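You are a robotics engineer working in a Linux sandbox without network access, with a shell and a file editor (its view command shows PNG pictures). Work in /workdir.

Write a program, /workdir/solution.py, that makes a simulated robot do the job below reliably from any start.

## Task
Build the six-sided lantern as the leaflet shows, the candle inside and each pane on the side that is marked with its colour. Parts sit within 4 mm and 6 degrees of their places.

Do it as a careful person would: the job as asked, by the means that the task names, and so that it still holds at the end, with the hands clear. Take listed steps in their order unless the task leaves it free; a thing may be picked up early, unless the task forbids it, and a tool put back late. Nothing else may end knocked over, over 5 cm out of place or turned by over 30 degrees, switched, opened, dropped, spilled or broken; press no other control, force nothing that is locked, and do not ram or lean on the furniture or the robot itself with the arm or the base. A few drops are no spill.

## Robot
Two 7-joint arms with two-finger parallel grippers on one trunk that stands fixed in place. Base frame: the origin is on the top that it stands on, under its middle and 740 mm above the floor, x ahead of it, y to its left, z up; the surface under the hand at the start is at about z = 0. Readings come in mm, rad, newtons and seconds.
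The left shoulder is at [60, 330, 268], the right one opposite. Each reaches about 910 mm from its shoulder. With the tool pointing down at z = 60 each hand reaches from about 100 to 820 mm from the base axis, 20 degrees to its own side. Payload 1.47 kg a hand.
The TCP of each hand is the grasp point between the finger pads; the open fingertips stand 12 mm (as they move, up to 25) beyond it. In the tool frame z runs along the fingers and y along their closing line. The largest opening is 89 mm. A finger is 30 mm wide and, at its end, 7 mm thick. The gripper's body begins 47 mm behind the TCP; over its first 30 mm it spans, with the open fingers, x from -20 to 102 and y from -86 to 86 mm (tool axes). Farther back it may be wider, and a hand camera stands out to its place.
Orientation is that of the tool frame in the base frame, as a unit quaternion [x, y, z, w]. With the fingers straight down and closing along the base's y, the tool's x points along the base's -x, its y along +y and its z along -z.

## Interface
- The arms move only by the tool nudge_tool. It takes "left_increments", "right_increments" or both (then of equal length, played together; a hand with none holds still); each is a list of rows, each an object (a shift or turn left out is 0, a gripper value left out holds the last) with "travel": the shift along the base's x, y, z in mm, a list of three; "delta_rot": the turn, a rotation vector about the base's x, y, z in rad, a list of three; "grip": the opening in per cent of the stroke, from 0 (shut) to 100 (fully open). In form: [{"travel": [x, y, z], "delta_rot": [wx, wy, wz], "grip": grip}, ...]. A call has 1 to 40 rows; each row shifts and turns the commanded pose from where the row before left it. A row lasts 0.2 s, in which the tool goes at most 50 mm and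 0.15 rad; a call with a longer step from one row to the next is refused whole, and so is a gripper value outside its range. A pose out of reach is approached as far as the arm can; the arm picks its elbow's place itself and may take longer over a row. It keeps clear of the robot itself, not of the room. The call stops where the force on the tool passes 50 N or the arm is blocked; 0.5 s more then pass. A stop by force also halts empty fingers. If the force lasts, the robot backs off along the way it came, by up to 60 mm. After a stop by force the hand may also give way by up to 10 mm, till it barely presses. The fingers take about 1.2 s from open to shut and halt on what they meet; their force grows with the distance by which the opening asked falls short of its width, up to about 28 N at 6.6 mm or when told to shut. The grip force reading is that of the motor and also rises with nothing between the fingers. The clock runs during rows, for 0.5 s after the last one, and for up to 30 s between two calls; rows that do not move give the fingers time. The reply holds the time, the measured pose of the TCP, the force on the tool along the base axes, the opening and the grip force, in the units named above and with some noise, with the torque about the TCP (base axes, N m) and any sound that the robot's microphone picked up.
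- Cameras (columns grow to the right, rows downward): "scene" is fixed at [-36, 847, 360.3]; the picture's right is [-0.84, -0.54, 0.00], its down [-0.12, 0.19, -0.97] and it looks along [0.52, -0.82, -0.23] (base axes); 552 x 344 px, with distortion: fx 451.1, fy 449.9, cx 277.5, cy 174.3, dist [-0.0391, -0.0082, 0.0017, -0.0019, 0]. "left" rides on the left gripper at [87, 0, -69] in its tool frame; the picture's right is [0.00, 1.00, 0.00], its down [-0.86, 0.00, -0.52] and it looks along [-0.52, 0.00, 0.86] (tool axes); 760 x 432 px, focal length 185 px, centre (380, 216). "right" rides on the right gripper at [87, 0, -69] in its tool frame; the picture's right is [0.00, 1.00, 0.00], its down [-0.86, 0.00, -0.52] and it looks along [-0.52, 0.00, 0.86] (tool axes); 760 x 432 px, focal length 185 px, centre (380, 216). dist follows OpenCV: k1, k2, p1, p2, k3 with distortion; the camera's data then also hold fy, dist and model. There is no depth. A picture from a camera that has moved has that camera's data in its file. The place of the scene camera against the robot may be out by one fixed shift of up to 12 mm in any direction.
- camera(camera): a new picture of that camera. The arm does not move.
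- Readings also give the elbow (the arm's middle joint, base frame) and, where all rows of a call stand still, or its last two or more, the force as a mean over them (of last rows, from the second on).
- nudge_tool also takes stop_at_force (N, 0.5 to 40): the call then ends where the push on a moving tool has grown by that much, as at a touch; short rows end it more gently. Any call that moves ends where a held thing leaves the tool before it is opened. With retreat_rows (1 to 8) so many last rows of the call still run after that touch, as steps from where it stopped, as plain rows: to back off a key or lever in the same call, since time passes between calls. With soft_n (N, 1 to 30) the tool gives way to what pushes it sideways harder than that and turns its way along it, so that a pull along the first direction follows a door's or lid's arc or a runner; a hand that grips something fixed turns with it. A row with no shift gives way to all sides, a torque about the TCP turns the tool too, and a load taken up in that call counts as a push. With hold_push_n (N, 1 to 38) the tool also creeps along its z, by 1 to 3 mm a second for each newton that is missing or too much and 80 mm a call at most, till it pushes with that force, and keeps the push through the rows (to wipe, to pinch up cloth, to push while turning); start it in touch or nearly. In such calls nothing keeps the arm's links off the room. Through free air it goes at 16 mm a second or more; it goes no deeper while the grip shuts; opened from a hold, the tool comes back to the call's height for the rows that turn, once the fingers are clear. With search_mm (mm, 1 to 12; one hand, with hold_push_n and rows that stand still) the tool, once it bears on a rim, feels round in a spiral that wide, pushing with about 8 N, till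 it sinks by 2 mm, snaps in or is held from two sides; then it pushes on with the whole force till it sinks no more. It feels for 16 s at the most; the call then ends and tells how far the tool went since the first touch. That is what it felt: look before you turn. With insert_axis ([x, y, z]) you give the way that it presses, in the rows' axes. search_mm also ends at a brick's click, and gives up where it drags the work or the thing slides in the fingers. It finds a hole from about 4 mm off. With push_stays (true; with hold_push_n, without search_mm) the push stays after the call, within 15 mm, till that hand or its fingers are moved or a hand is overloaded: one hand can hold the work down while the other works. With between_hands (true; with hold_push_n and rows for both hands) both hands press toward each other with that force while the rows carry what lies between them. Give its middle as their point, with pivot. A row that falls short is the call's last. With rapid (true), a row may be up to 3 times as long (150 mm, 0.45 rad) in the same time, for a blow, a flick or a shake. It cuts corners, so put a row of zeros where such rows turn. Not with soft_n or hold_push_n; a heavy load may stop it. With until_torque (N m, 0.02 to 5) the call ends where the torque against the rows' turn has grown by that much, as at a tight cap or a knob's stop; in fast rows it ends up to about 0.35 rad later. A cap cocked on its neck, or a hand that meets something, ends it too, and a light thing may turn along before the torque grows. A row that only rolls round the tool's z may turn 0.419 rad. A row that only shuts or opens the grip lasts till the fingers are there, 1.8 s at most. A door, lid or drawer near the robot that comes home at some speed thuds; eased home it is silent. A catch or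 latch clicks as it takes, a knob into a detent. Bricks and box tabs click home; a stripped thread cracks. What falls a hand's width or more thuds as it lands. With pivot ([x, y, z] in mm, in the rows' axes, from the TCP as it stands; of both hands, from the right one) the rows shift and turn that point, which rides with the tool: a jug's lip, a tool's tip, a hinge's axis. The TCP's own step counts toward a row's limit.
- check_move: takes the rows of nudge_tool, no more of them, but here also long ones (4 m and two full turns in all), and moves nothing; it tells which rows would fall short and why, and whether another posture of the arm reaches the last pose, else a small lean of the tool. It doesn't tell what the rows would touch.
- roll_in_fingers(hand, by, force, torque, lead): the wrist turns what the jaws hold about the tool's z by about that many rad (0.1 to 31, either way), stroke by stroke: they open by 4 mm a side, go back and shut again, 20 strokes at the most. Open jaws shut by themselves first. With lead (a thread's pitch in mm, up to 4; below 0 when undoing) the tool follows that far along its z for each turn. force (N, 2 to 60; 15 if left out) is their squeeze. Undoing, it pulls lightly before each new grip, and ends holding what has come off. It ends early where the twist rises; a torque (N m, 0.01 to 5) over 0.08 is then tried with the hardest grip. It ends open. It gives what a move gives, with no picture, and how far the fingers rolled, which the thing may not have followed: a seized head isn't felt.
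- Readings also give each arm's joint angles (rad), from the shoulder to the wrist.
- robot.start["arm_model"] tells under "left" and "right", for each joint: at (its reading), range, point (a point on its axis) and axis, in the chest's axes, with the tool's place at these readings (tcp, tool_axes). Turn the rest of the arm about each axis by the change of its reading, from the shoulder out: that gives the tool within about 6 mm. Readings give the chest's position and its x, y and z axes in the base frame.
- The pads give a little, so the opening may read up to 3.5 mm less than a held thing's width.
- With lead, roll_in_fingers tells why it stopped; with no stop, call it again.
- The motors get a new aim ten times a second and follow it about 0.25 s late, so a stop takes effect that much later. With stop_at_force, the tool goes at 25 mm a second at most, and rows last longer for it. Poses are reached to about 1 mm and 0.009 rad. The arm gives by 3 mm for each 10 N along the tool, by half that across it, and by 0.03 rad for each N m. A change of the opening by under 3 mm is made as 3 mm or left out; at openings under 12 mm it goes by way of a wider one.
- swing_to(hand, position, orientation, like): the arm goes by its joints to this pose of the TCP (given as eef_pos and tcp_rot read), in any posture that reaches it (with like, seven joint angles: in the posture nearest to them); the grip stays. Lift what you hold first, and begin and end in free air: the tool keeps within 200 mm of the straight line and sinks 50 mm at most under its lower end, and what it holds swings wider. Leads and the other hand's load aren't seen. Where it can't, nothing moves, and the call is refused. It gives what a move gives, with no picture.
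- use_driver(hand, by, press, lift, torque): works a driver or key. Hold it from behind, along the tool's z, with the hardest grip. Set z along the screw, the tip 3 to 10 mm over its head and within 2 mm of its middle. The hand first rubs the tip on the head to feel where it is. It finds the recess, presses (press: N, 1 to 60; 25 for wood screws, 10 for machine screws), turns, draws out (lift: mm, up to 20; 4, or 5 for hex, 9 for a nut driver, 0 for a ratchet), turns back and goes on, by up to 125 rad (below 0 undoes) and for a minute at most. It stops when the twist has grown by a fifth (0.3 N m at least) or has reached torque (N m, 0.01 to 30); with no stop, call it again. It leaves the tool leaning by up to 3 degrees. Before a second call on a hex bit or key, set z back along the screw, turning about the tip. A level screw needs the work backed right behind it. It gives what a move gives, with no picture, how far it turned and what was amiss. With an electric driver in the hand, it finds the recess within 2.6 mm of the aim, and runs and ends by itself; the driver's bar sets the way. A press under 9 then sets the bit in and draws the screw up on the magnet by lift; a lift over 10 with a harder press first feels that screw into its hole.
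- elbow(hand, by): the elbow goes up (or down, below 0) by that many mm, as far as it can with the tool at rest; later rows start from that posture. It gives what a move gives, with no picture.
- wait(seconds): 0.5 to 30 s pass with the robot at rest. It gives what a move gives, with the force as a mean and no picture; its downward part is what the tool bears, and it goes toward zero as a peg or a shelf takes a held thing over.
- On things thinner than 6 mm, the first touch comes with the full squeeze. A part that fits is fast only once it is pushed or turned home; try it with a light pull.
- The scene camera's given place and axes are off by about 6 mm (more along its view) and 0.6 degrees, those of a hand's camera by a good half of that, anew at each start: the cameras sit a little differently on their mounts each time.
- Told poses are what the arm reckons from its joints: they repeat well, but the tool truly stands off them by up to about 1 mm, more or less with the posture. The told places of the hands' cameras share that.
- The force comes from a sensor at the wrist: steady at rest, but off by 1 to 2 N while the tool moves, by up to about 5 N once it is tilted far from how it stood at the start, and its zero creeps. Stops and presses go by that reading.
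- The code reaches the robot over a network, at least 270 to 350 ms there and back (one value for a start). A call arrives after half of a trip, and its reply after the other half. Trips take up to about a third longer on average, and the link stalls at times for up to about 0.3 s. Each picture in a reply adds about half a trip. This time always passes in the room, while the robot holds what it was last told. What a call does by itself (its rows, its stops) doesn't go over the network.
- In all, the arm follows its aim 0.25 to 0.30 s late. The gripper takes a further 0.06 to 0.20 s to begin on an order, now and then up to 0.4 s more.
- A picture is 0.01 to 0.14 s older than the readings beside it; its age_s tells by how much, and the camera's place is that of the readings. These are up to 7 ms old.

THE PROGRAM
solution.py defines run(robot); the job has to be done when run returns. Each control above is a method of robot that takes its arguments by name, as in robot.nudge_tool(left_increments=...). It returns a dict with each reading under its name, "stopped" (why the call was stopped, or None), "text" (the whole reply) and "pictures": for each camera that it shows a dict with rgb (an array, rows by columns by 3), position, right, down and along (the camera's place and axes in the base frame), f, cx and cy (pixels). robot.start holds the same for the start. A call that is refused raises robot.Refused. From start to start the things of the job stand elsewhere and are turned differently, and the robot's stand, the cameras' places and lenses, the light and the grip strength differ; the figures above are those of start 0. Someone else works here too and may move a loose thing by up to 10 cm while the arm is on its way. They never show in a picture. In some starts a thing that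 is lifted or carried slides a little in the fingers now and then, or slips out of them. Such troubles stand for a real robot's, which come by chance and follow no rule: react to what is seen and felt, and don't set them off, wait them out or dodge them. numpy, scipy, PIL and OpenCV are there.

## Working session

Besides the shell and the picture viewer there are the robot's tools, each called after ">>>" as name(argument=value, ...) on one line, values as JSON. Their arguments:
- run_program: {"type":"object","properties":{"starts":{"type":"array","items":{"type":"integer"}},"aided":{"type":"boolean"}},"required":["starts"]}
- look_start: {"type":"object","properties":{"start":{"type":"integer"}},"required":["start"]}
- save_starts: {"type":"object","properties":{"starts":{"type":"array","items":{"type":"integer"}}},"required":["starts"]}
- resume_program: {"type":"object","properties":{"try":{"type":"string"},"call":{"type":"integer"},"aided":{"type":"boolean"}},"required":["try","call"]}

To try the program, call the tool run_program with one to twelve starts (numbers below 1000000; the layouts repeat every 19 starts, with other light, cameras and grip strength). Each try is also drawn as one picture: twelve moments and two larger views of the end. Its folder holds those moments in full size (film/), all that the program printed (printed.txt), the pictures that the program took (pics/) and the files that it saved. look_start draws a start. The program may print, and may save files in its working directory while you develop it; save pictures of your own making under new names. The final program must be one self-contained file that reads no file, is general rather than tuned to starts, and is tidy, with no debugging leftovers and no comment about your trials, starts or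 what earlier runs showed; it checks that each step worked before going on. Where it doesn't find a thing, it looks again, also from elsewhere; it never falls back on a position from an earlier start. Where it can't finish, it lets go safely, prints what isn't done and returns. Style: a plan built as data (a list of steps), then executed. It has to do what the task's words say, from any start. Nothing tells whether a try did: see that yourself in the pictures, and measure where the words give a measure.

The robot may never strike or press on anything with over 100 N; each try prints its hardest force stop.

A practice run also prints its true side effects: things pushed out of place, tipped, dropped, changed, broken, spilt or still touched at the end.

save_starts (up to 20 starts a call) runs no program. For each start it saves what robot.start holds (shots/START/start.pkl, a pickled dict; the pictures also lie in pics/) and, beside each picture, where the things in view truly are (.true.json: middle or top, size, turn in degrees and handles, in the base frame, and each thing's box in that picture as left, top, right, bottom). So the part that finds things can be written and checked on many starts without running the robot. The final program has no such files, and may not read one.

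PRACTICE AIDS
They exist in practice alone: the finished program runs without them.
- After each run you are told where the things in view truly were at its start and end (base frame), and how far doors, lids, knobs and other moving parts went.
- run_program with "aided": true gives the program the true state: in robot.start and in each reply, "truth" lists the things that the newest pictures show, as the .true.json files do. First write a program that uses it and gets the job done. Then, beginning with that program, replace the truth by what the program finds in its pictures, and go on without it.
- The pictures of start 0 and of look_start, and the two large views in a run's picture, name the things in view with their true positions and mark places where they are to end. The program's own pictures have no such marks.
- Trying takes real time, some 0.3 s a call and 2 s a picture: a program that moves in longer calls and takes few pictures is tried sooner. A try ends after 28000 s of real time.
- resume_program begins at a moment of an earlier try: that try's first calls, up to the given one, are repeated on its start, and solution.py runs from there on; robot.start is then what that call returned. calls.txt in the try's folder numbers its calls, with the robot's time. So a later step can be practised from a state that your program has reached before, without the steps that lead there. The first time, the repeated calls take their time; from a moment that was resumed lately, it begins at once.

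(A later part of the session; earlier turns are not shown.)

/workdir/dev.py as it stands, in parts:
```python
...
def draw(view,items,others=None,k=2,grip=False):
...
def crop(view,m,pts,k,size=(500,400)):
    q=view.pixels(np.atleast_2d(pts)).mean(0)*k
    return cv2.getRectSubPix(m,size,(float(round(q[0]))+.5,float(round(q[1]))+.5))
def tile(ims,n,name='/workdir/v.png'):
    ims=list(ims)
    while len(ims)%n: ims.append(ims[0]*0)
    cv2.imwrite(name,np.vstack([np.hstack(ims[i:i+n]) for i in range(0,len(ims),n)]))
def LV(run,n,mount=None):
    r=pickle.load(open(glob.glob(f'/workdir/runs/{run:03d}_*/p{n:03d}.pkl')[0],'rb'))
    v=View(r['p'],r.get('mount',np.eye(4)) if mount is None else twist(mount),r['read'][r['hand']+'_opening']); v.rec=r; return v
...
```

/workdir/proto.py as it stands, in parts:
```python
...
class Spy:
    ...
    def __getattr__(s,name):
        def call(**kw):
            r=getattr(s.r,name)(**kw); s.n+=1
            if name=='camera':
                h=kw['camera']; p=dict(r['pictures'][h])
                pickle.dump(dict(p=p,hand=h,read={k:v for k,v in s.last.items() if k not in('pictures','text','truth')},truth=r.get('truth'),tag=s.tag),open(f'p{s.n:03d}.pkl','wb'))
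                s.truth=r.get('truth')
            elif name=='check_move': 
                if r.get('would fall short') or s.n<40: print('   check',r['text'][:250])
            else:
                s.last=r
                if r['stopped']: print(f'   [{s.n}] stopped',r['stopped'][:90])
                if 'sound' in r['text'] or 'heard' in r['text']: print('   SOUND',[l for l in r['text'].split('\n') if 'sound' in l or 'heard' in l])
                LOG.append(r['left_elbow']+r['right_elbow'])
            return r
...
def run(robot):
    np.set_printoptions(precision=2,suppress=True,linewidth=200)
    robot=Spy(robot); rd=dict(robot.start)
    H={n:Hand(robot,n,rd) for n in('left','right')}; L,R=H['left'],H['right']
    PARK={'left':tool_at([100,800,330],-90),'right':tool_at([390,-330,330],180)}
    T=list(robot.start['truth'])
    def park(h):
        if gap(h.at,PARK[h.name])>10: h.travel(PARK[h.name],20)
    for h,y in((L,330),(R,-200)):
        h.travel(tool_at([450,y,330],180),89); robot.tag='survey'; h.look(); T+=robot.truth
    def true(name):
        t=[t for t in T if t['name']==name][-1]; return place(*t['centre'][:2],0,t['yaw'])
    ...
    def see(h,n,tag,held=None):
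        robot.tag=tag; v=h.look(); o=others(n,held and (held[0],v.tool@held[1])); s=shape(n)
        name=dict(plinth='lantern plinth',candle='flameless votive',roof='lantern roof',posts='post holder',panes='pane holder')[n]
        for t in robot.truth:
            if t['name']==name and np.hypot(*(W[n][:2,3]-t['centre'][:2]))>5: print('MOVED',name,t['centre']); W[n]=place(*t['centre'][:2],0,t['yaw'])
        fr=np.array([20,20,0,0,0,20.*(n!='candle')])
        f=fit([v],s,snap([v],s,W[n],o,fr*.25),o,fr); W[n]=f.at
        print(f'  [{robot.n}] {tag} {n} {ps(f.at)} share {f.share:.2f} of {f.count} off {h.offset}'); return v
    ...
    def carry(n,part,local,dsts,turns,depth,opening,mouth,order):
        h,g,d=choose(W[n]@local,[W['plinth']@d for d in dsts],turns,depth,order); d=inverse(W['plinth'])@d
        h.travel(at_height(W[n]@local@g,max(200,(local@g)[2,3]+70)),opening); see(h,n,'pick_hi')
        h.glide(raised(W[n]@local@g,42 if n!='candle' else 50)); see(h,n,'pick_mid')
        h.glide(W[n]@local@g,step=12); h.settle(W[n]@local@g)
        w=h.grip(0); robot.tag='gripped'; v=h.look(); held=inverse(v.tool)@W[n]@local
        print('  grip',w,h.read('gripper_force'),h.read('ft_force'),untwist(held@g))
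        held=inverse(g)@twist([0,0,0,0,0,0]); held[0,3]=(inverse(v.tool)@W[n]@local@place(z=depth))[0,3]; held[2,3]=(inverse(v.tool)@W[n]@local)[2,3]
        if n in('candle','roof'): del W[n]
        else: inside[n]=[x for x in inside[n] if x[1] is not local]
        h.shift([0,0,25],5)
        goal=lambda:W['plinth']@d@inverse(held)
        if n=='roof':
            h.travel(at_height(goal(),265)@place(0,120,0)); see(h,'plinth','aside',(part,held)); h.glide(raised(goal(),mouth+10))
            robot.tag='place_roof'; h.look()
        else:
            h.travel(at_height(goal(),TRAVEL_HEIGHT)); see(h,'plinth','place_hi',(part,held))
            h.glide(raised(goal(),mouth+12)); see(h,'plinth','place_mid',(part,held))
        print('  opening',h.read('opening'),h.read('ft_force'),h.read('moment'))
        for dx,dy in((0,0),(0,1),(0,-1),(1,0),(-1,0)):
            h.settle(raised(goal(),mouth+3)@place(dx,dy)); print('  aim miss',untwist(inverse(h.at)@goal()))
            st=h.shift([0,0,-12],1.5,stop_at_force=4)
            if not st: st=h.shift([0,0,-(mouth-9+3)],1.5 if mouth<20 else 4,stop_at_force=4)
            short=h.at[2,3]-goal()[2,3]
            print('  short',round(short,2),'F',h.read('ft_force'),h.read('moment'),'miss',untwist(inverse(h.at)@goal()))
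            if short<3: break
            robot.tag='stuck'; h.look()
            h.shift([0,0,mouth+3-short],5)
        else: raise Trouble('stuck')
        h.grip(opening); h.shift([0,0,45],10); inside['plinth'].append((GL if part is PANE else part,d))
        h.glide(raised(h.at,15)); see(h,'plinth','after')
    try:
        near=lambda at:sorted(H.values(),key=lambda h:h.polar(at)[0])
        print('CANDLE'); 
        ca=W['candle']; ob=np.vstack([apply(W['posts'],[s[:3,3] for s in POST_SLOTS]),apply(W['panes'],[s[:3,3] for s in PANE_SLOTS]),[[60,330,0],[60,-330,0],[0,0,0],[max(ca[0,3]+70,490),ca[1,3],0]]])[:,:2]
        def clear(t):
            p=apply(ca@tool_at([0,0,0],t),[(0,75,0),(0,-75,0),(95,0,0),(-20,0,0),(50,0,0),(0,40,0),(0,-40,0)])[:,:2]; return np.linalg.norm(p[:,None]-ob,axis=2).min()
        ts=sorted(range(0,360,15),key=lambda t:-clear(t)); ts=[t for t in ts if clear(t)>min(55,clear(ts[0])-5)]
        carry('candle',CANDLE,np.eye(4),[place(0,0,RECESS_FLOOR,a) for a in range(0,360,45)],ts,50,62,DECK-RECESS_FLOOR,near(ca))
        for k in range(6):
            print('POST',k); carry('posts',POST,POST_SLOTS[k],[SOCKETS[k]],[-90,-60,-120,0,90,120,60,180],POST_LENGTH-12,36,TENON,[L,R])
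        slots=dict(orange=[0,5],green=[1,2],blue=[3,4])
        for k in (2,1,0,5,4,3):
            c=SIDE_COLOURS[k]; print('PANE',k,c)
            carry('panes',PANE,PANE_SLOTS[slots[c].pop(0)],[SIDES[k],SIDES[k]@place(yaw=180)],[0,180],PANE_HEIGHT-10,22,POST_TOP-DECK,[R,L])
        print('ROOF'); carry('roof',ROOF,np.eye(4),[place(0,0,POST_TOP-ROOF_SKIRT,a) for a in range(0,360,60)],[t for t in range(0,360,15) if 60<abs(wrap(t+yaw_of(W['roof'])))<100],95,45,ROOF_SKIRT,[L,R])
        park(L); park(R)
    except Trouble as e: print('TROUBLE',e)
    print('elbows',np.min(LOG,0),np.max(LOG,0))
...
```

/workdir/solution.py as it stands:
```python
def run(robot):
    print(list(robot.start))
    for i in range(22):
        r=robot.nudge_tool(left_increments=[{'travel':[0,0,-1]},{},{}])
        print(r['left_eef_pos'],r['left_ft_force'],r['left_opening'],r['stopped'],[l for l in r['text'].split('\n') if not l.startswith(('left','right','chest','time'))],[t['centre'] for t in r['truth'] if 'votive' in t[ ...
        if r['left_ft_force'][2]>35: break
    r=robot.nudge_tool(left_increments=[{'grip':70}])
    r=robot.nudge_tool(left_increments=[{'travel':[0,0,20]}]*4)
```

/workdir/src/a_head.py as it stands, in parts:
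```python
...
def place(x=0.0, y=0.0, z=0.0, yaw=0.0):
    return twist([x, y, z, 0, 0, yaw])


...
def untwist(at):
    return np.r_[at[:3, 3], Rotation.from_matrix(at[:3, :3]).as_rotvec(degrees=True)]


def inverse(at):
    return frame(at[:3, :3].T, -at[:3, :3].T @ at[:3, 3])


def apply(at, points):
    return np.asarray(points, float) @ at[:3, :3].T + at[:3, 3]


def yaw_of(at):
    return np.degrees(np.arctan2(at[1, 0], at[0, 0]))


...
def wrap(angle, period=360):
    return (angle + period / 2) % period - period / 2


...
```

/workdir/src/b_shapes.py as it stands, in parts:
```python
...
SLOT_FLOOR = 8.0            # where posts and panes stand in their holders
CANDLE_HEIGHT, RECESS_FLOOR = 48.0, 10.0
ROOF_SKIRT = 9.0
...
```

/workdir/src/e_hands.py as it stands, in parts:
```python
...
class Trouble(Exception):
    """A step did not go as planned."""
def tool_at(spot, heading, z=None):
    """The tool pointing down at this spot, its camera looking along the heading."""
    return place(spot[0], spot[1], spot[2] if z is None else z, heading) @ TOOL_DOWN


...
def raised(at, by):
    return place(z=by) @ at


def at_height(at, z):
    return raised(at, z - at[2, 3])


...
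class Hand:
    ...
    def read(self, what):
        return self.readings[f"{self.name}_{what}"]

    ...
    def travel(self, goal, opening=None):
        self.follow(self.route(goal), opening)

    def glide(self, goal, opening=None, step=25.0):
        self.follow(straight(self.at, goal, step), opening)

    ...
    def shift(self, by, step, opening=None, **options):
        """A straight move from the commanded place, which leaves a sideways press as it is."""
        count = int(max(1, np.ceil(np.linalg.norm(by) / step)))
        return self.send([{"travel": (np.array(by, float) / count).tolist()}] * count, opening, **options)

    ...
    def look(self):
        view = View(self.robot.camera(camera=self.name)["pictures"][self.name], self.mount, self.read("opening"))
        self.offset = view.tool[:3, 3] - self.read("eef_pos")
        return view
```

```bash
cd /workdir; cat > t2.py <<'E'
exec(open('dev.py').read())
M=[-1.06,-0.35,-5.11,-0.01,-0.28,-0.14]
ims=[]
for n in(30,33,35,64):
    v=LV(5,n,M); at=v.tool@inverse(tool_at([0,0,50],0))
    m=draw(v,[(CANDLE,at)],k=4); ims.append(crop(v,m,apply(v.tool,[0,0,15]),4,(400,500)))
    print(v.rec['read']['left_eef_pos'],[t for t in v.rec['truth'] if 'votive' in t['name']])
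tile(ims,4)
E
python3 t2.py
```

```text
[222.0, 70.6, 49.6] [{'name': 'flameless votive', 'centre': [222.0, 70.0, 34.0], 'size': [38.0, 38.0, 68.0], 'yaw': -107.0, 'tilt': 0, 'foot_top_z': [0.0, 68.0]}]
[448.4, 64.8, 279.0] [{'name': 'flameless votive', 'centre': [448.0, 64.0, 254.0], 'size': [38.0, 38.0, 68.0], 'yaw': -97.0, 'tilt': 0, 'foot_top_z': [220.0, 288.0]}]
[449.0, 64.6, 83.5] [{'name': 'flameless votive', 'centre': [449.0, 64.0, 58.0], 'size': [38.0, 38.0, 68.0], 'yaw': -97.0, 'tilt': 0, 'foot_top_z': [24.0, 92.0]}]
[447.7, 65.7, 66.9] [{'name': 'flameless votive', 'centre': [448.0, 65.0, 42.0], 'size': [38.0, 38.0, 68.0], 'yaw': -97.0, 'tilt': 0, 'foot_top_z': [8.0, 76.0]}]
```

View /workdir/v.png

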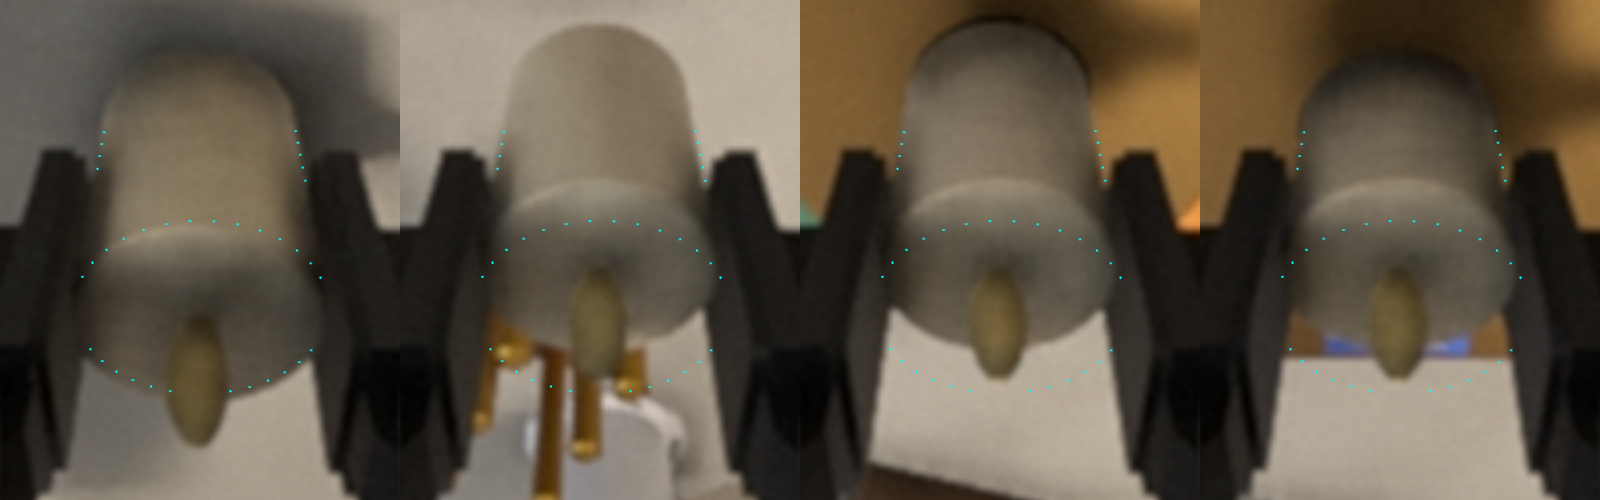

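```bash
cd /workdir; sed -i 's/CANDLE_HEIGHT, RECESS_FLOOR = 48.0, 10.0/CANDLE_HEIGHT, RECESS_FLOOR = 48.5, 8.0/' src/b_shapes.py
python3 - <<'E'
s=open('proto.py').read()
s=s.replace("""        if n=='roof':
            h.travel(at_height(goal(),265)@place(0,120,0)); see(h,'plinth','aside',(part,held)); h.glide(raised(goal(),mouth+10))
            robot.tag='place_roof'; h.look()
        else:
            h.travel(at_height(goal(),TRAVEL_HEIGHT)); see(h,'plinth','place_hi',(part,held))
            h.glide(raised(goal(),mouth+12)); see(h,'plinth','place_mid',(part,held))
""","""        def slide():
            key=dict(candle='votive',roof='roof',posts='post',panes='pane')[n]
            t=min((t for t in robot.truth if t['name'].endswith(key)),key=lambda t:np.linalg.norm(h.at[:3,3]-t['centre']-[0,0,30]),default=None)
            if t is None: print('   NOT SEEN'); return
            c=apply(inverse(h.at),t['centre']); dz=c[2]+t['size'][2]/2-held[2,3]
            print('   true in hand',c,'tilt',t['tilt'],'dyaw',round(wrap(t['yaw']-yaw_of(h.at@held),180),1),'slide',round(dz,1),'op',h.read('opening'))
            if np.linalg.norm(c[:2])>15 or dz>40: raise Trouble('dropped %s'%t)
            if abs(dz)>1.5: held[2,3]+=dz
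        if n=='roof':
            h.travel(at_height(goal(),265)@place(0,120,0)); see(h,'plinth','aside',(part,held)); slide(); h.glide(raised(goal(),mouth+10))
            robot.tag='place_roof'; h.look(); slide()
        else:
            h.travel(at_height(goal(),TRAVEL_HEIGHT)); see(h,'plinth','place_hi',(part,held)); slide()
            h.glide(raised(goal(),mouth+12)); see(h,'plinth','place_mid',(part,held)); slide()
""").replace("        print('  opening',h.read('opening'),h.read('ft_force'),h.read('moment'))\n","").replace("ts,50,62","ts,42,62").replace("POST_LENGTH-12","POST_LENGTH-15").replace("PANE_HEIGHT-10","PANE_HEIGHT-13").replace("TRAVEL_HEIGHT)); see","TRAVEL_HEIGHT)); see").replace("42 if n!='candle' else 50","48 if n!='candle' else 55")
s=s.replace("h.shift([0,0,45],10)","h.shift([0,0,50],10)").replace("print('  aim miss',untwist(inverse(h.at)@goal()))","print('  aim miss',untwist(inverse(h.at)@goal()),end='')").replace("if r['stopped']: print","if r['stopped'] and 'as was asked' not in r['stopped']: print")
s=s.replace("truth=r.get('truth'),tag=s.tag)","truth=r.get('truth'),tag=s.tag,mount=s.H[h].mount)").replace("L,R=H['left'],H['right']","L,R=H['left'],H['right']; robot.H=H")
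open('proto.py','w').write(s)
E
cat src/[a-y]_*.py proto.py > solution.py
```

```text
(no output)
```

>>> run_program(starts=[0], aided=true)

```text
start 0: the program ran to its end; ended at 338 s after 183 calls; force stops 0; side effects: none; picture: runs/007_start0/film.png
truly, at the start (base frame, mm): lantern plinth middle [448.0, 64.0, 11.0], turned -6.0 degrees; lantern post middle [193.0, 278.0, 70.0], turned -59.0 degrees; lantern post middle [222.0, 231.0, 70.0], turned -59.0 degrees; lantern post middle [250.0, 184.0, 70.0], turned -59.0 degrees; lantern post middle [245.0, 309.0, 70.0], turned -59.0 degrees; lantern post middle [273.0, 262.0, 70.0], turned -59.0 degrees; lantern post middle [302.0, 215.0, 70.0], turned -59.0 degrees; orange pane middle [415.0, -73.0, 62.0], turned -103.0 degrees; green pane middle [469.0, -86.0, 62.0], turned -103.0 degrees; blue pane middle [396.0, -155.0, 62.0], turned -103.0 degrees; orange pane middle [503.0, -181.0, 62.0], turned -103.0 degrees; green pane middle [518.0, -98.0, 62.0], turned -103.0 degrees; blue pane middle [449.0, -168.0, 62.0], turned -103.0 degrees; flameless votive middle [222.0, 70.0, 34.0], turned -107.0 degrees; lantern roof middle [539.0, 352.0, 51.0], turned 161.0 degrees; post holder middle [247.0, 247.0, 11.0], turned -59.0 degrees
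truly, at the end (base frame, mm): lantern plinth middle [448.0, 64.0, 11.0], turned -6.0 degrees; lantern post middle [193.0, 278.0, 70.0], turned -59.0 degrees; lantern post middle [413.0, 16.0, 70.0], turned -125.0 degrees; lantern post middle [389.0, 70.0, 70.0], turned 174.0 degrees; lantern post middle [424.0, 119.0, 70.0], turned 114.0 degrees; lantern post middle [483.0, 113.0, 70.0], turned 55.0 degrees; lantern post middle [508.0, 58.0, 70.0], turned -5.0 degrees; orange pane middle [415.0, -73.0, 62.0], turned -103.0 degrees; green pane middle [469.0, -86.0, 62.0], turned -103.0 degrees; blue pane middle [396.0, -155.0, 62.0], turned -103.0 degrees; orange pane middle [503.0, -181.0, 62.0], turned -103.0 degrees; green pane middle [518.0, -98.0, 62.0], turned -103.0 degrees; blue pane middle [449.0, -168.0, 62.0], turned -103.0 degrees; flameless votive middle [449.0, 65.0, 42.0], turned -96.0 degrees; lantern roof middle [539.0, 352.0, 51.0], turned 161.0 degrees; post holder middle [247.0, 247.0, 11.0], turned -59.0 degrees
3] place_mid plinth 447.72 64.11 0.00 yaw -5.70 share 0.81 of 532 off [-0.47 -0.24  0.29]
   true in hand [-0.72 -0.62 46.79] tilt 1 dyaw 0.1 slide -0.5 op 18.0
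  aim miss [ 0.44  0.44 16.6   0.15 -0.05 -0.19]  short 0.3 F [-0.5, 0.6, 0.4] [-0.08, 0.0, -0.01] miss [ 0.69 -0.05  0.3  -0.36  0.2  -0.19]
  [124] after plinth 447.69 64.13 0.00 yaw -5.78 share 0.82 of 609 off [-0.28  0.02  0.03]
POST 3
 chose left -90 68 -57
  [127] pick_hi posts 246.79 246.63 0.00 yaw -59.32 share 0.85 of 382 off [-0.76 -0.31  0.59]
  [129] pick_mid posts 247.37 246.60 0.00 yaw -59.19 share 0.79 of 382 off [-0.68 -0.79  0.4 ]
  grip 18.0 27.9 [0.0, 0.0, 0.1] [ 0.42  0.22 -1.05  0.23  0.3  -0.27]
  [139] place_hi plinth 448.33 63.60 0.00 yaw -5.78 share 0.77 of 634 off [-0.66 -0.02  0.29]
   true in hand [ 0.7  -0.51 45.6 ] tilt 1 dyaw 0.8 slide -0.4 op 18.0
  [141] place_mid plinth 448.40 63.92 0.00 yaw -6.04 share 0.88 of 499 off [-0.19 -0.23  0.4 ]
   true in hand [ 0.67 -1.09 45.4 ] tilt 0 dyaw 0.7 slide -0.5 op 18.0
  aim miss [-0.1   0.54 17.06 -0.01 -0.16 -0.12]  short 0.16 F [-0.3, 0.3, 0.2] [-0.03, 0.0, -0.01] miss [-0.08  0.24  0.16 -0.01 -0.16 -0.12]
  [152] after plinth 448.30 63.94 0.00 yaw -6.08 share 0.78 of 624 off [-0.4  -0.07  0.03]
POST 4
 chose left -120 32 -24
  [155] pick_hi posts 247.10 246.47 0.00 yaw -59.42 share 0.96 of 295 off [-0.96 -0.13  0.29]
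  [157] pick_mid posts 247.18 246.11 0.00 yaw -59.31 share 0.91 of 280 off [-0.76 -0.48  0.45]
  grip 17.6 28.0 [0.2, 0.3, 0.1] [-0.12  0.02 -0.34  0.19 -0.16 -0.26]
  [167] place_hi plinth 448.53 64.05 0.00 yaw -5.90 share 0.78 of 586 off [-0.71 -0.29  0.04]
   true in hand [-0.27 -0.85 45.94] tilt 0 dyaw 0.2 slide -0.7 op 17.6
  [169] place_mid plinth 448.40 64.74 0.00 yaw -5.99 share 0.81 of 456 off [-0.8  -0.26  0.42]
   true in hand [ 0.11 -0.41 46.82] tilt 0 dyaw 0.7 slide 0.2 op 17.6
  aim miss [ 0.39  0.82 16.86  0.16  0.03  0.33]  short 0.06 F [-0.1, 0.1, 0.4] [-0.1, 0.04, -0.01] miss [-0.27  0.13  0.06  0.25 -0.03  0.33]
  [180] after plinth 448.42 64.47 0.00 yaw -6.16 share 0.79 of 607 off [-0.74 -0.1   0.23]
POST 5
 chose right -60 -17 14
   [183] stopped stopped in row 25 (left hand): the arm was blocked (arm near the other arm); the commanded
TROUBLE the right arm did not get there (stopped in row 25 (left hand): the arm was blocked (arm near the other arm); the commanded pose is now the measured one)
elbows [-179.1  248.1  443.   -21.  -435.2  502.9] [ 178.9  444.1  565.2  179.1 -152.9  565. ]
```

```bash
cd /workdir; grep -v -e pick_hi -e place_hi -e 'check every' runs/007_start0/printed.txt | cut -c1-170 | head -60
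```

```text
calib right [-2.43  3.65  3.23  0.02 -0.2  -0.01] 448.44 62.62 0.00 yaw -5.57 0.9392361111111112
calib left [-0.03 -0.35 -4.99 -0.01 -0.48 -0.26] 447.84 64.27 0.00 yaw -5.94 0.8929398148148148
CANDLE
 chose left 240 11 -2
  [27] pick_mid candle 221.39 70.00 0.00 yaw -107.00 share 0.89 of 56 off [-0.5  -0.06  0.21]
  grip 37.6 27.1 [-0.1, 0.0, 0.3] [-0.16  0.05  0.29  0.25  0.06  0.16]
   true in hand [ 0.58 -0.18  7.96] tilt 1 dyaw 0.4 slide -0.3 op 37.6
  [40] place_mid plinth 447.67 64.35 0.00 yaw -5.97 share 0.91 of 282 off [-0.66 -0.13  0.46]
   true in hand [ 0.91 -0.34  8.36] tilt 0 dyaw -0.1 slide 0.1 op 37.6
  aim miss [ 0.3   0.13 16.77 -0.11 -0.33  0.23]  short -0.43 F [0.0, -0.1, 0.1] [0.02, 0.04, -0.01] miss [ 0.27  0.44 -0.43 -0.07 -0.22  0.23]
  [49] after plinth 447.63 64.51 0.00 yaw -5.92 share 0.89 of 468 off [-0.58 -0.08  0.35]
POST 0
 chose left 180 -34 25
  [54] pick_mid posts 246.96 247.14 0.00 yaw -59.29 share 0.79 of 382 off [-0.83  0.12  0.3 ]
  grip 18.0 27.8 [-0.1, 0.2, 0.2] [-0.33  0.09  0.2  -0.28  0.2  -0.34]
   true in hand [ 0.07  0.01 46.81] tilt 1 dyaw 1.1 slide -0.4 op 18.0
  [63] place_mid plinth 447.57 64.74 0.00 yaw -5.89 share 0.86 of 259 off [-0.76 -0.42  0.38]
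   true in hand [ 0.2  -0.54 47.48] tilt 0 dyaw 1.0 slide 0.3 op 18.0
  aim miss [-0.77 -0.36 16.78  0.01  0.11 -0.06]  short -0.02 F [-0.3, 0.4, 0.5] [-0.03, 0.01, 0.0] miss [-0.61 -0.38 -0.02 -0.11  0.12 -0.06]
  [74] after plinth 447.98 64.87 0.00 yaw -6.33 share 0.84 of 452 off [-0.61 -0.32  0.16]
POST 1
 chose left 180 -42 81
  [79] pick_mid posts 246.61 246.65 0.00 yaw -59.56 share 0.78 of 440 off [-0.28 -0.44  0.53]
  grip 18.0 28.3 [0.1, 0.3, 0.2] [-0.24 -0.14  0.01  0.05  0.47 -0.13]
   true in hand [ 0.34  0.15 47.09] tilt 1 dyaw 1.3 slide 0.1 op 18.0
  [92] place_mid plinth 447.02 64.51 0.00 yaw -6.10 share 0.74 of 256 off [-0.69 -0.36  0.51]
   true in hand [-0.08  0.19 46.81] tilt 1 dyaw 1.3 slide -0.2 op 18.0
  aim miss [-0.08 -0.22 16.6  -0.26 -0.   -0.15]  short 0.4 F [-0.2, 0.1, 0.7] [-0.04, 0.02, -0.01] miss [-0.34 -0.47  0.4  -0.26 -0.   -0.15]
  [100] after plinth 447.29 64.21 0.00 yaw -6.09 share 0.80 of 458 off [-0.63 -0.78  0.11]
POST 2
 chose left -60 67 -96
  [105] pick_mid posts 246.51 246.38 0.00 yaw -59.41 share 0.90 of 306 off [-0.64 -0.77  0.44]
  grip 17.6 28.2 [0.1, 0.3, 0.1] [-0.13  0.11  0.29  0.2  -0.2  -0.06]
   true in hand [-0.8  -0.71 47.67] tilt 1 dyaw 0.1 slide 0.4 op 18.0
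  [113] place_mid plinth 447.72 64.11 0.00 yaw -5.70 share 0.81 of 532 off [-0.47 -0.24  0.29]
   true in hand [-0.72 -0.62 46.79] tilt 1 dyaw 0.1 slide -0.5 op 18.0
  aim miss [ 0.44  0.44 16.6   0.15 -0.05 -0.19]  short 0.3 F [-0.5, 0.6, 0.4] [-0.08, 0.0, -0.01] miss [ 0.69 -0.05  0.3  -0.36  0.2  -0.19]
  [124] after plinth 447.69 64.13 0.00 yaw -5.78 share 0.82 of 609 off [-0.28  0.02  0.03]
POST 3
 chose left -90 68 -57
  [129] pick_mid posts 247.37 246.60 0.00 yaw -59.19 share 0.79 of 382 off [-0.68 -0.79  0.4 ]
  grip 18.0 27.9 [0.0, 0.0, 0.1] [ 0.42  0.22 -1.05  0.23  0.3  -0.27]
   true in hand [ 0.7  -0.51 45.6 ] tilt 1 dyaw 0.8 slide -0.4 op 18.0
  [141] place_mid plinth 448.40 63.92 0.00 yaw -6.04 share 0.88 of 499 off [-0.19 -0.23  0.4 ]
   true in hand [ 0.67 -1.09 45.4 ] tilt 0 dyaw 0.7 slide -0.5 op 18.0
  aim miss [-0.1   0.54 17.06 -0.01 -0.16 -0.12]  short 0.16 F [-0.3, 0.3, 0.2] [-0.03, 0.0, -0.01] miss [-0.08  0.24  0.16 -0.01 -0.16 -0.12]
  [152] after plinth 448.30 63.94 0.00 yaw -6.08 share 0.78 of 624 off [-0.4  -0.07  0.03]
POST 4
 chose left -120 32 -24
  [157] pick_mid posts 247.18 246.11 0.00 yaw -59.31 share 0.91 of 280 off [-0.76 -0.48  0.45]
  grip 17.6 28.0 [0.2, 0.3, 0.1] [-0.12  0.02 -0.34  0.19 -0.16 -0.26]
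   true in hand [-0.27 -0.85 45.94] tilt 0 dyaw 0.2 slide -0.7 op 17.6
  [169] place_mid plinth 448.40 64.74 0.00 yaw -5.99 share 0.81 of 456 off [-0.8  -0.26  0.42]
   true in hand [ 0.11 -0.41 46.82] tilt 0 dyaw 0.7 slide 0.2 op 17.6
  aim miss [ 0.39  0.82 16.86  0.16  0.03  0.33]  short 0.06 F [-0.1, 0.1, 0.4] [-0.1, 0.04, -0.01] miss [-0.27  0.13  0.06  0.25 -0.03  0.33]
  [180] after plinth 448.42 64.47 0.00 yaw -6.16 share 0.79 of 607 off [-0.74 -0.1   0.23]
POST 5
 chose right -60 -17 14
   [183] stopped stopped in row 25 (left hand): the arm was blocked (arm near the other arm); the commanded
TROUBLE the right arm did not get there (stopped in row 25 (left hand): the arm was blocked (arm near the other arm); the commanded pose is now the measured one)
```

```bash
cd /workdir && ls -la && wc -l src/*.py proto.py dev.py && cat src/a_head.py src/b_shapes.py
```

```text
total 23260
drwxr-xr-x  7 agent agent    4096 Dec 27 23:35 .
drwxr-xr-x 22 root  root     4096 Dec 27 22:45 ..
-rw-r--r--  1 agent agent    3709 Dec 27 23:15 calib0.py
-rw-r--r--  1 agent agent    1753 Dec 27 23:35 dev.py
-rw-r--r--  1 agent agent  129003 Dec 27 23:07 layouts.png
-rw-r--r--  1 agent agent    1952 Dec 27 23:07 layouts.py
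-rw-r--r--  1 agent agent    2769 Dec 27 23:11 lib.py
-rw-r--r--  1 agent agent 8993062 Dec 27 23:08 m_left.png
-rw-r--r--  1 agent agent 8403429 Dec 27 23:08 m_right.png
-rw-r--r--  1 agent agent 5495122 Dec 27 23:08 m_scene.png
-rw-r--r--  1 agent agent    1335 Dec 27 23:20 meas.py
drwxr-xr-x  2 agent agent    4096 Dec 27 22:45 pics
-rw-r--r--  1 agent agent    9220 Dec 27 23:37 proto.py
-rw-r--r--  1 agent agent     532 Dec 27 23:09 rect.py
drwxr-xr-x  8 agent agent    4096 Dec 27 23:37 runs
drwxr-xr-x 21 agent agent    4096 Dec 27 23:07 shots
-rw-r--r--  1 agent agent   30539 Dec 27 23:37 solution.py
drwxr-xr-x  2 agent agent    4096 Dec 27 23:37 src
drwxr-xr-x  3 agent agent    4096 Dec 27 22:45 start0
-rw-r--r--  1 agent agent    1517 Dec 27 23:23 t1.py
-rw-r--r--  1 agent agent     350 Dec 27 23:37 t2.py
-rw-r--r--  1 agent agent  683244 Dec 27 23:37 v.png
   72 src/a_head.py
  142 src/b_shapes.py
  129 src/c_vision.py
  147 src/e_hands.py
  143 proto.py
   28 dev.py
  661 total
"""Builds the six-sided lantern: candle, six posts, six panes, roof.

Every part is found with the hand cameras by fitting its known shape to the pictures. Lengths are in mm, angles
in degrees, and a place is a 4 x 4 matrix in the base frame.
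"""
from collections import namedtuple

import cv2
import numpy as np
from scipy.ndimage import gaussian_filter1d
from scipy.spatial import ConvexHull
from scipy.spatial.transform import Rotation


# ---------------------------------------------------------------- places

def place(x=0.0, y=0.0, z=0.0, yaw=0.0):
    return twist([x, y, z, 0, 0, yaw])


def twist(step):
    """The place given by a shift and a rotation vector."""
    return frame(Rotation.from_rotvec(np.array(step[3:], float), degrees=True).as_matrix(), step[:3])


def frame(axes, origin):
    out = np.eye(4)
    out[:3, :3], out[:3, 3] = axes, origin
    return out


def untwist(at):
    return np.r_[at[:3, 3], Rotation.from_matrix(at[:3, :3]).as_rotvec(degrees=True)]


def inverse(at):
    return frame(at[:3, :3].T, -at[:3, :3].T @ at[:3, 3])


def apply(at, points):
    return np.asarray(points, float) @ at[:3, :3].T + at[:3, 3]


def yaw_of(at):
    return np.degrees(np.arctan2(at[1, 0], at[0, 0]))


def lean_of(at):
    return np.degrees(np.arccos(min(1.0, abs(at[2, 2]))))


def wrap(angle, period=360):
    return (angle + period / 2) % period - period / 2


def gap(a, b):
    """Level distance between two places."""
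    return np.linalg.norm(a[:2, 3] - b[:2, 3])


def ring(radius, z, corners=24):
    turn = np.arange(corners) * 2 * np.pi / corners
    return np.column_stack([radius * np.cos(turn), radius * np.sin(turn), np.full(corners, float(z))])


def oblong(x0, x1, half_y, z):
    return np.array([[x0, -half_y, z], [x1, -half_y, z], [x1, half_y, z], [x0, half_y, z]], float)


def block(x, y, z):
    return np.array([[a, b, c] for a in x for b in y for c in z], float)


# ---------------------------------------------------------------- the kit

class Shape:
    """A rigid thing in its own frame: sharp edges, round rods, convex solids and patches of known colour."""

    def __init__(self):
        self.edges = np.zeros((0, 2, 3))
        self.rods, self.solids, self.patches = [], [], []

    def line(self, a, b, spacing=4.0):
        a, b = np.array(a, float), np.array(b, float)
        length = np.linalg.norm(b - a)
        count = max(1, round(length / spacing))
        points = a + (b - a) * ((np.arange(count) + 1) / (count + 1))[:, None]
        self.edges = np.vstack([self.edges, np.stack([points, np.tile((b - a) / length, (count, 1))], 1)])
        return self

    def loop(self, corners, spacing=4.0):
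        for a, b in zip(corners, np.roll(corners, -1, 0)):
            self.line(a, b, spacing)
        return self

    def rod(self, radius, low, high):
        self.rods.append((np.eye(4), radius, low, high))
        return self

    def solid(self, *corners):
        corners = np.vstack(corners)
        self.solids.append((corners, np.unique(ConvexHull(corners).equations.round(5), axis=0)))
        return self

    def patch(self, colour, points, weight=1.0):
        self.patches.append((colour, np.array(points, float), weight))
        return self

    def add(self, other, at):
        moved = np.stack([apply(at, other.edges[:, 0]), other.edges[:, 1] @ at[:3, :3].T], 1)
        self.edges = np.vstack([self.edges, moved])
        self.rods += [(at @ rod[0], *rod[1:]) for rod in other.rods]
        self.solids += [(apply(at, corners), faces @ inverse(at)) for corners, faces in other.solids]
        self.patches += [(colour, apply(at, points), weight) for colour, points, weight in other.patches]
        return self

    def outline(self, eye):
        """Points and directions of all the edges, with the rods' outlines as seen from the eye."""
        found = [self.edges]
        for at, radius, low, high in self.rods:
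            x, y, _ = apply(inverse(at), eye)
            if np.hypot(x, y) > 1.5 * radius:
                for side in (-1, 1):
                    turn = np.arctan2(y, x) + side * np.arccos(radius / np.hypot(x, y))
                    spot = radius * np.cos(turn), radius * np.sin(turn)
                    found.append(Shape().line(*apply(at, [(*spot, low), (*spot, high)])).edges)
        found = np.vstack(found)
        return found[:, 0], found[:, 1]


DECK = 22.0                 # top of the plinth and of the post holder
POST_CIRCLE = 60.2
POST_LENGTH, TENON = 124.0, 14.0
PANE_WIDTH, PANE_HEIGHT = 51.0, 108.0
SLOT_FLOOR = 8.0            # where posts and panes stand in their holders
CANDLE_HEIGHT, RECESS_FLOOR = 48.5, 8.0
ROOF_SKIRT = 9.0
POST_TOP = DECK + POST_LENGTH - TENON

SIDE_COLOURS = ("orange", "green", "blue") * 2
SOCKETS = [place(yaw=60 * k) @ place(POST_CIRCLE, 0, DECK - TENON) for k in range(6)]
SIDES = [place(yaw=60 * k + 30) @ place(POST_CIRCLE * np.cos(np.pi / 6), 0, DECK, 90) for k in range(6)]
POST_SLOTS = [place(x, y, SLOT_FLOOR) for y in (30, -30) for x in (55, 0, -55)]
PANE_SLOTS = [place(x, y, SLOT_FLOOR) for x in (-42, 42) for y in (-55, 0, 55)]


def plinth_shape():
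    shape = Shape().loop(ring(80.35, DECK, 6)).loop(ring(19.75, DECK, 36))
    shape.solid(ring(80.35, DECK, 6), ring(82, 0, 6))
    for k, colour in enumerate(SIDE_COLOURS):
        corner, side = place(yaw=60 * k), place(yaw=60 * k + 30)
        shape.loop(apply(corner, oblong(53.4, 67.0, 5.3, DECK)), 3)
        shape.loop(apply(side, oblong(56.7, 66.85, 17.15, DECK)), 3)
        shape.patch(colour, apply(side, block([61.8], [-12, -4, 4, 12], [DECK])), 2)
        shape.patch("warm", apply(corner, [(30, 0, DECK), (45, 0, DECK), (40, 23, DECK), (72, 0, DECK)]))
        shape.patch("table", apply(side, block([82], [-30, -10, 10, 30], [0])))
    return shape


def post_shape():
    shape = Shape().rod(9, TENON, POST_LENGTH - 2).loop(ring(9, POST_LENGTH - 1.8))
    shape.solid(ring(9, TENON, 12), ring(9, POST_LENGTH - 1.8, 12), ring(7.3, POST_LENGTH, 12))
    return shape.patch("brass", block([0], [0], [45, 70, 95, 120]), 0.5)


def pane_shape():
    half = PANE_WIDTH / 2
    shape = Shape().solid(block([-half, half], [-2, 2], [0, PANE_HEIGHT]))
    for y in (-2, 2):
        shape.loop([(-half, y, 0), (half, y, 0), (half, y, PANE_HEIGHT), (-half, y, PANE_HEIGHT)])
    return shape.patch("glass", block([-18, 18], [0], [55, 95]), 0.5)


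def holder_shape(half_x, half_y, top):
    shape = Shape().loop(oblong(-half_x, half_x, half_y, top), 3)
    shape.solid(block([-half_x, half_x], [-half_y, half_y], [0, top]))
    for colour, grow, z in (("wood", -7, top), ("table", 9, 0)):
        rim = Shape().loop(oblong(-half_x - grow, half_x + grow, half_y + grow, z), 20)
        shape.patch(colour, rim.edges[:, 0])
    return shape


def candle_shape():
    shape = Shape().rod(19, 4, CANDLE_HEIGHT).loop(ring(19, CANDLE_HEIGHT, 36))
    shape.solid(ring(19, 0), ring(19, CANDLE_HEIGHT)).solid(ring(4, CANDLE_HEIGHT, 6), ring(4, 68, 6))
    return shape.patch("cream", ring(13, CANDLE_HEIGHT, 12))


def roof_shape():
    shape = Shape().loop(ring(76, 14, 6), 3).rod(8, 70, 88)
    shape.solid(ring(76, 0, 6), ring(76, 14, 6), ring(42, 32, 6))
    shape.solid(ring(34, 32, 12), ring(34, 45, 12), ring(24, 60, 12), ring(8, 68, 12))
    shape.solid(ring(8, 68, 12), ring(10, 92, 12), ring(3, 102, 12))
    for k in range(6):
        shape.patch("brass", apply(place(yaw=60 * k), [(66, 0, 18), (50, 29, 18), (45, 0, 30), (15, 0, 64)]))
        shape.patch("table", apply(place(yaw=60 * k + 30), block([76], [-28, 0, 28], [0])))
    return shape


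PLINTH, POST, PANE, CANDLE, ROOF = plinth_shape(), post_shape(), pane_shape(), candle_shape(), roof_shape()
POST_HOLDER, PANE_HOLDER = holder_shape(80, 50, DECK), holder_shape(80, 75, 24)


def gripper_shape(opening):
    """The hand in its tool frame."""
    shape = Shape().solid(block([-38, 38], [-52, 52], [-150, -47]))
    inner, tip = opening / 2, 25 - 13 * (opening / 89) ** 2
    for side in (-1, 1):
        shape.solid(block([-16, 16], [side * inner, side * (inner + 8)], [tip]),
                    block([-17, 17], [side * inner, side * (inner + 17)], [tip - 42]))
        shape.solid(block([-18, 18], [side * (inner + 3), side * (inner + 20)], [tip - 40]),
                    block([-18, 18], [side * 10, side * (inner / 2 + 62)], [-60]))
    return shape
```

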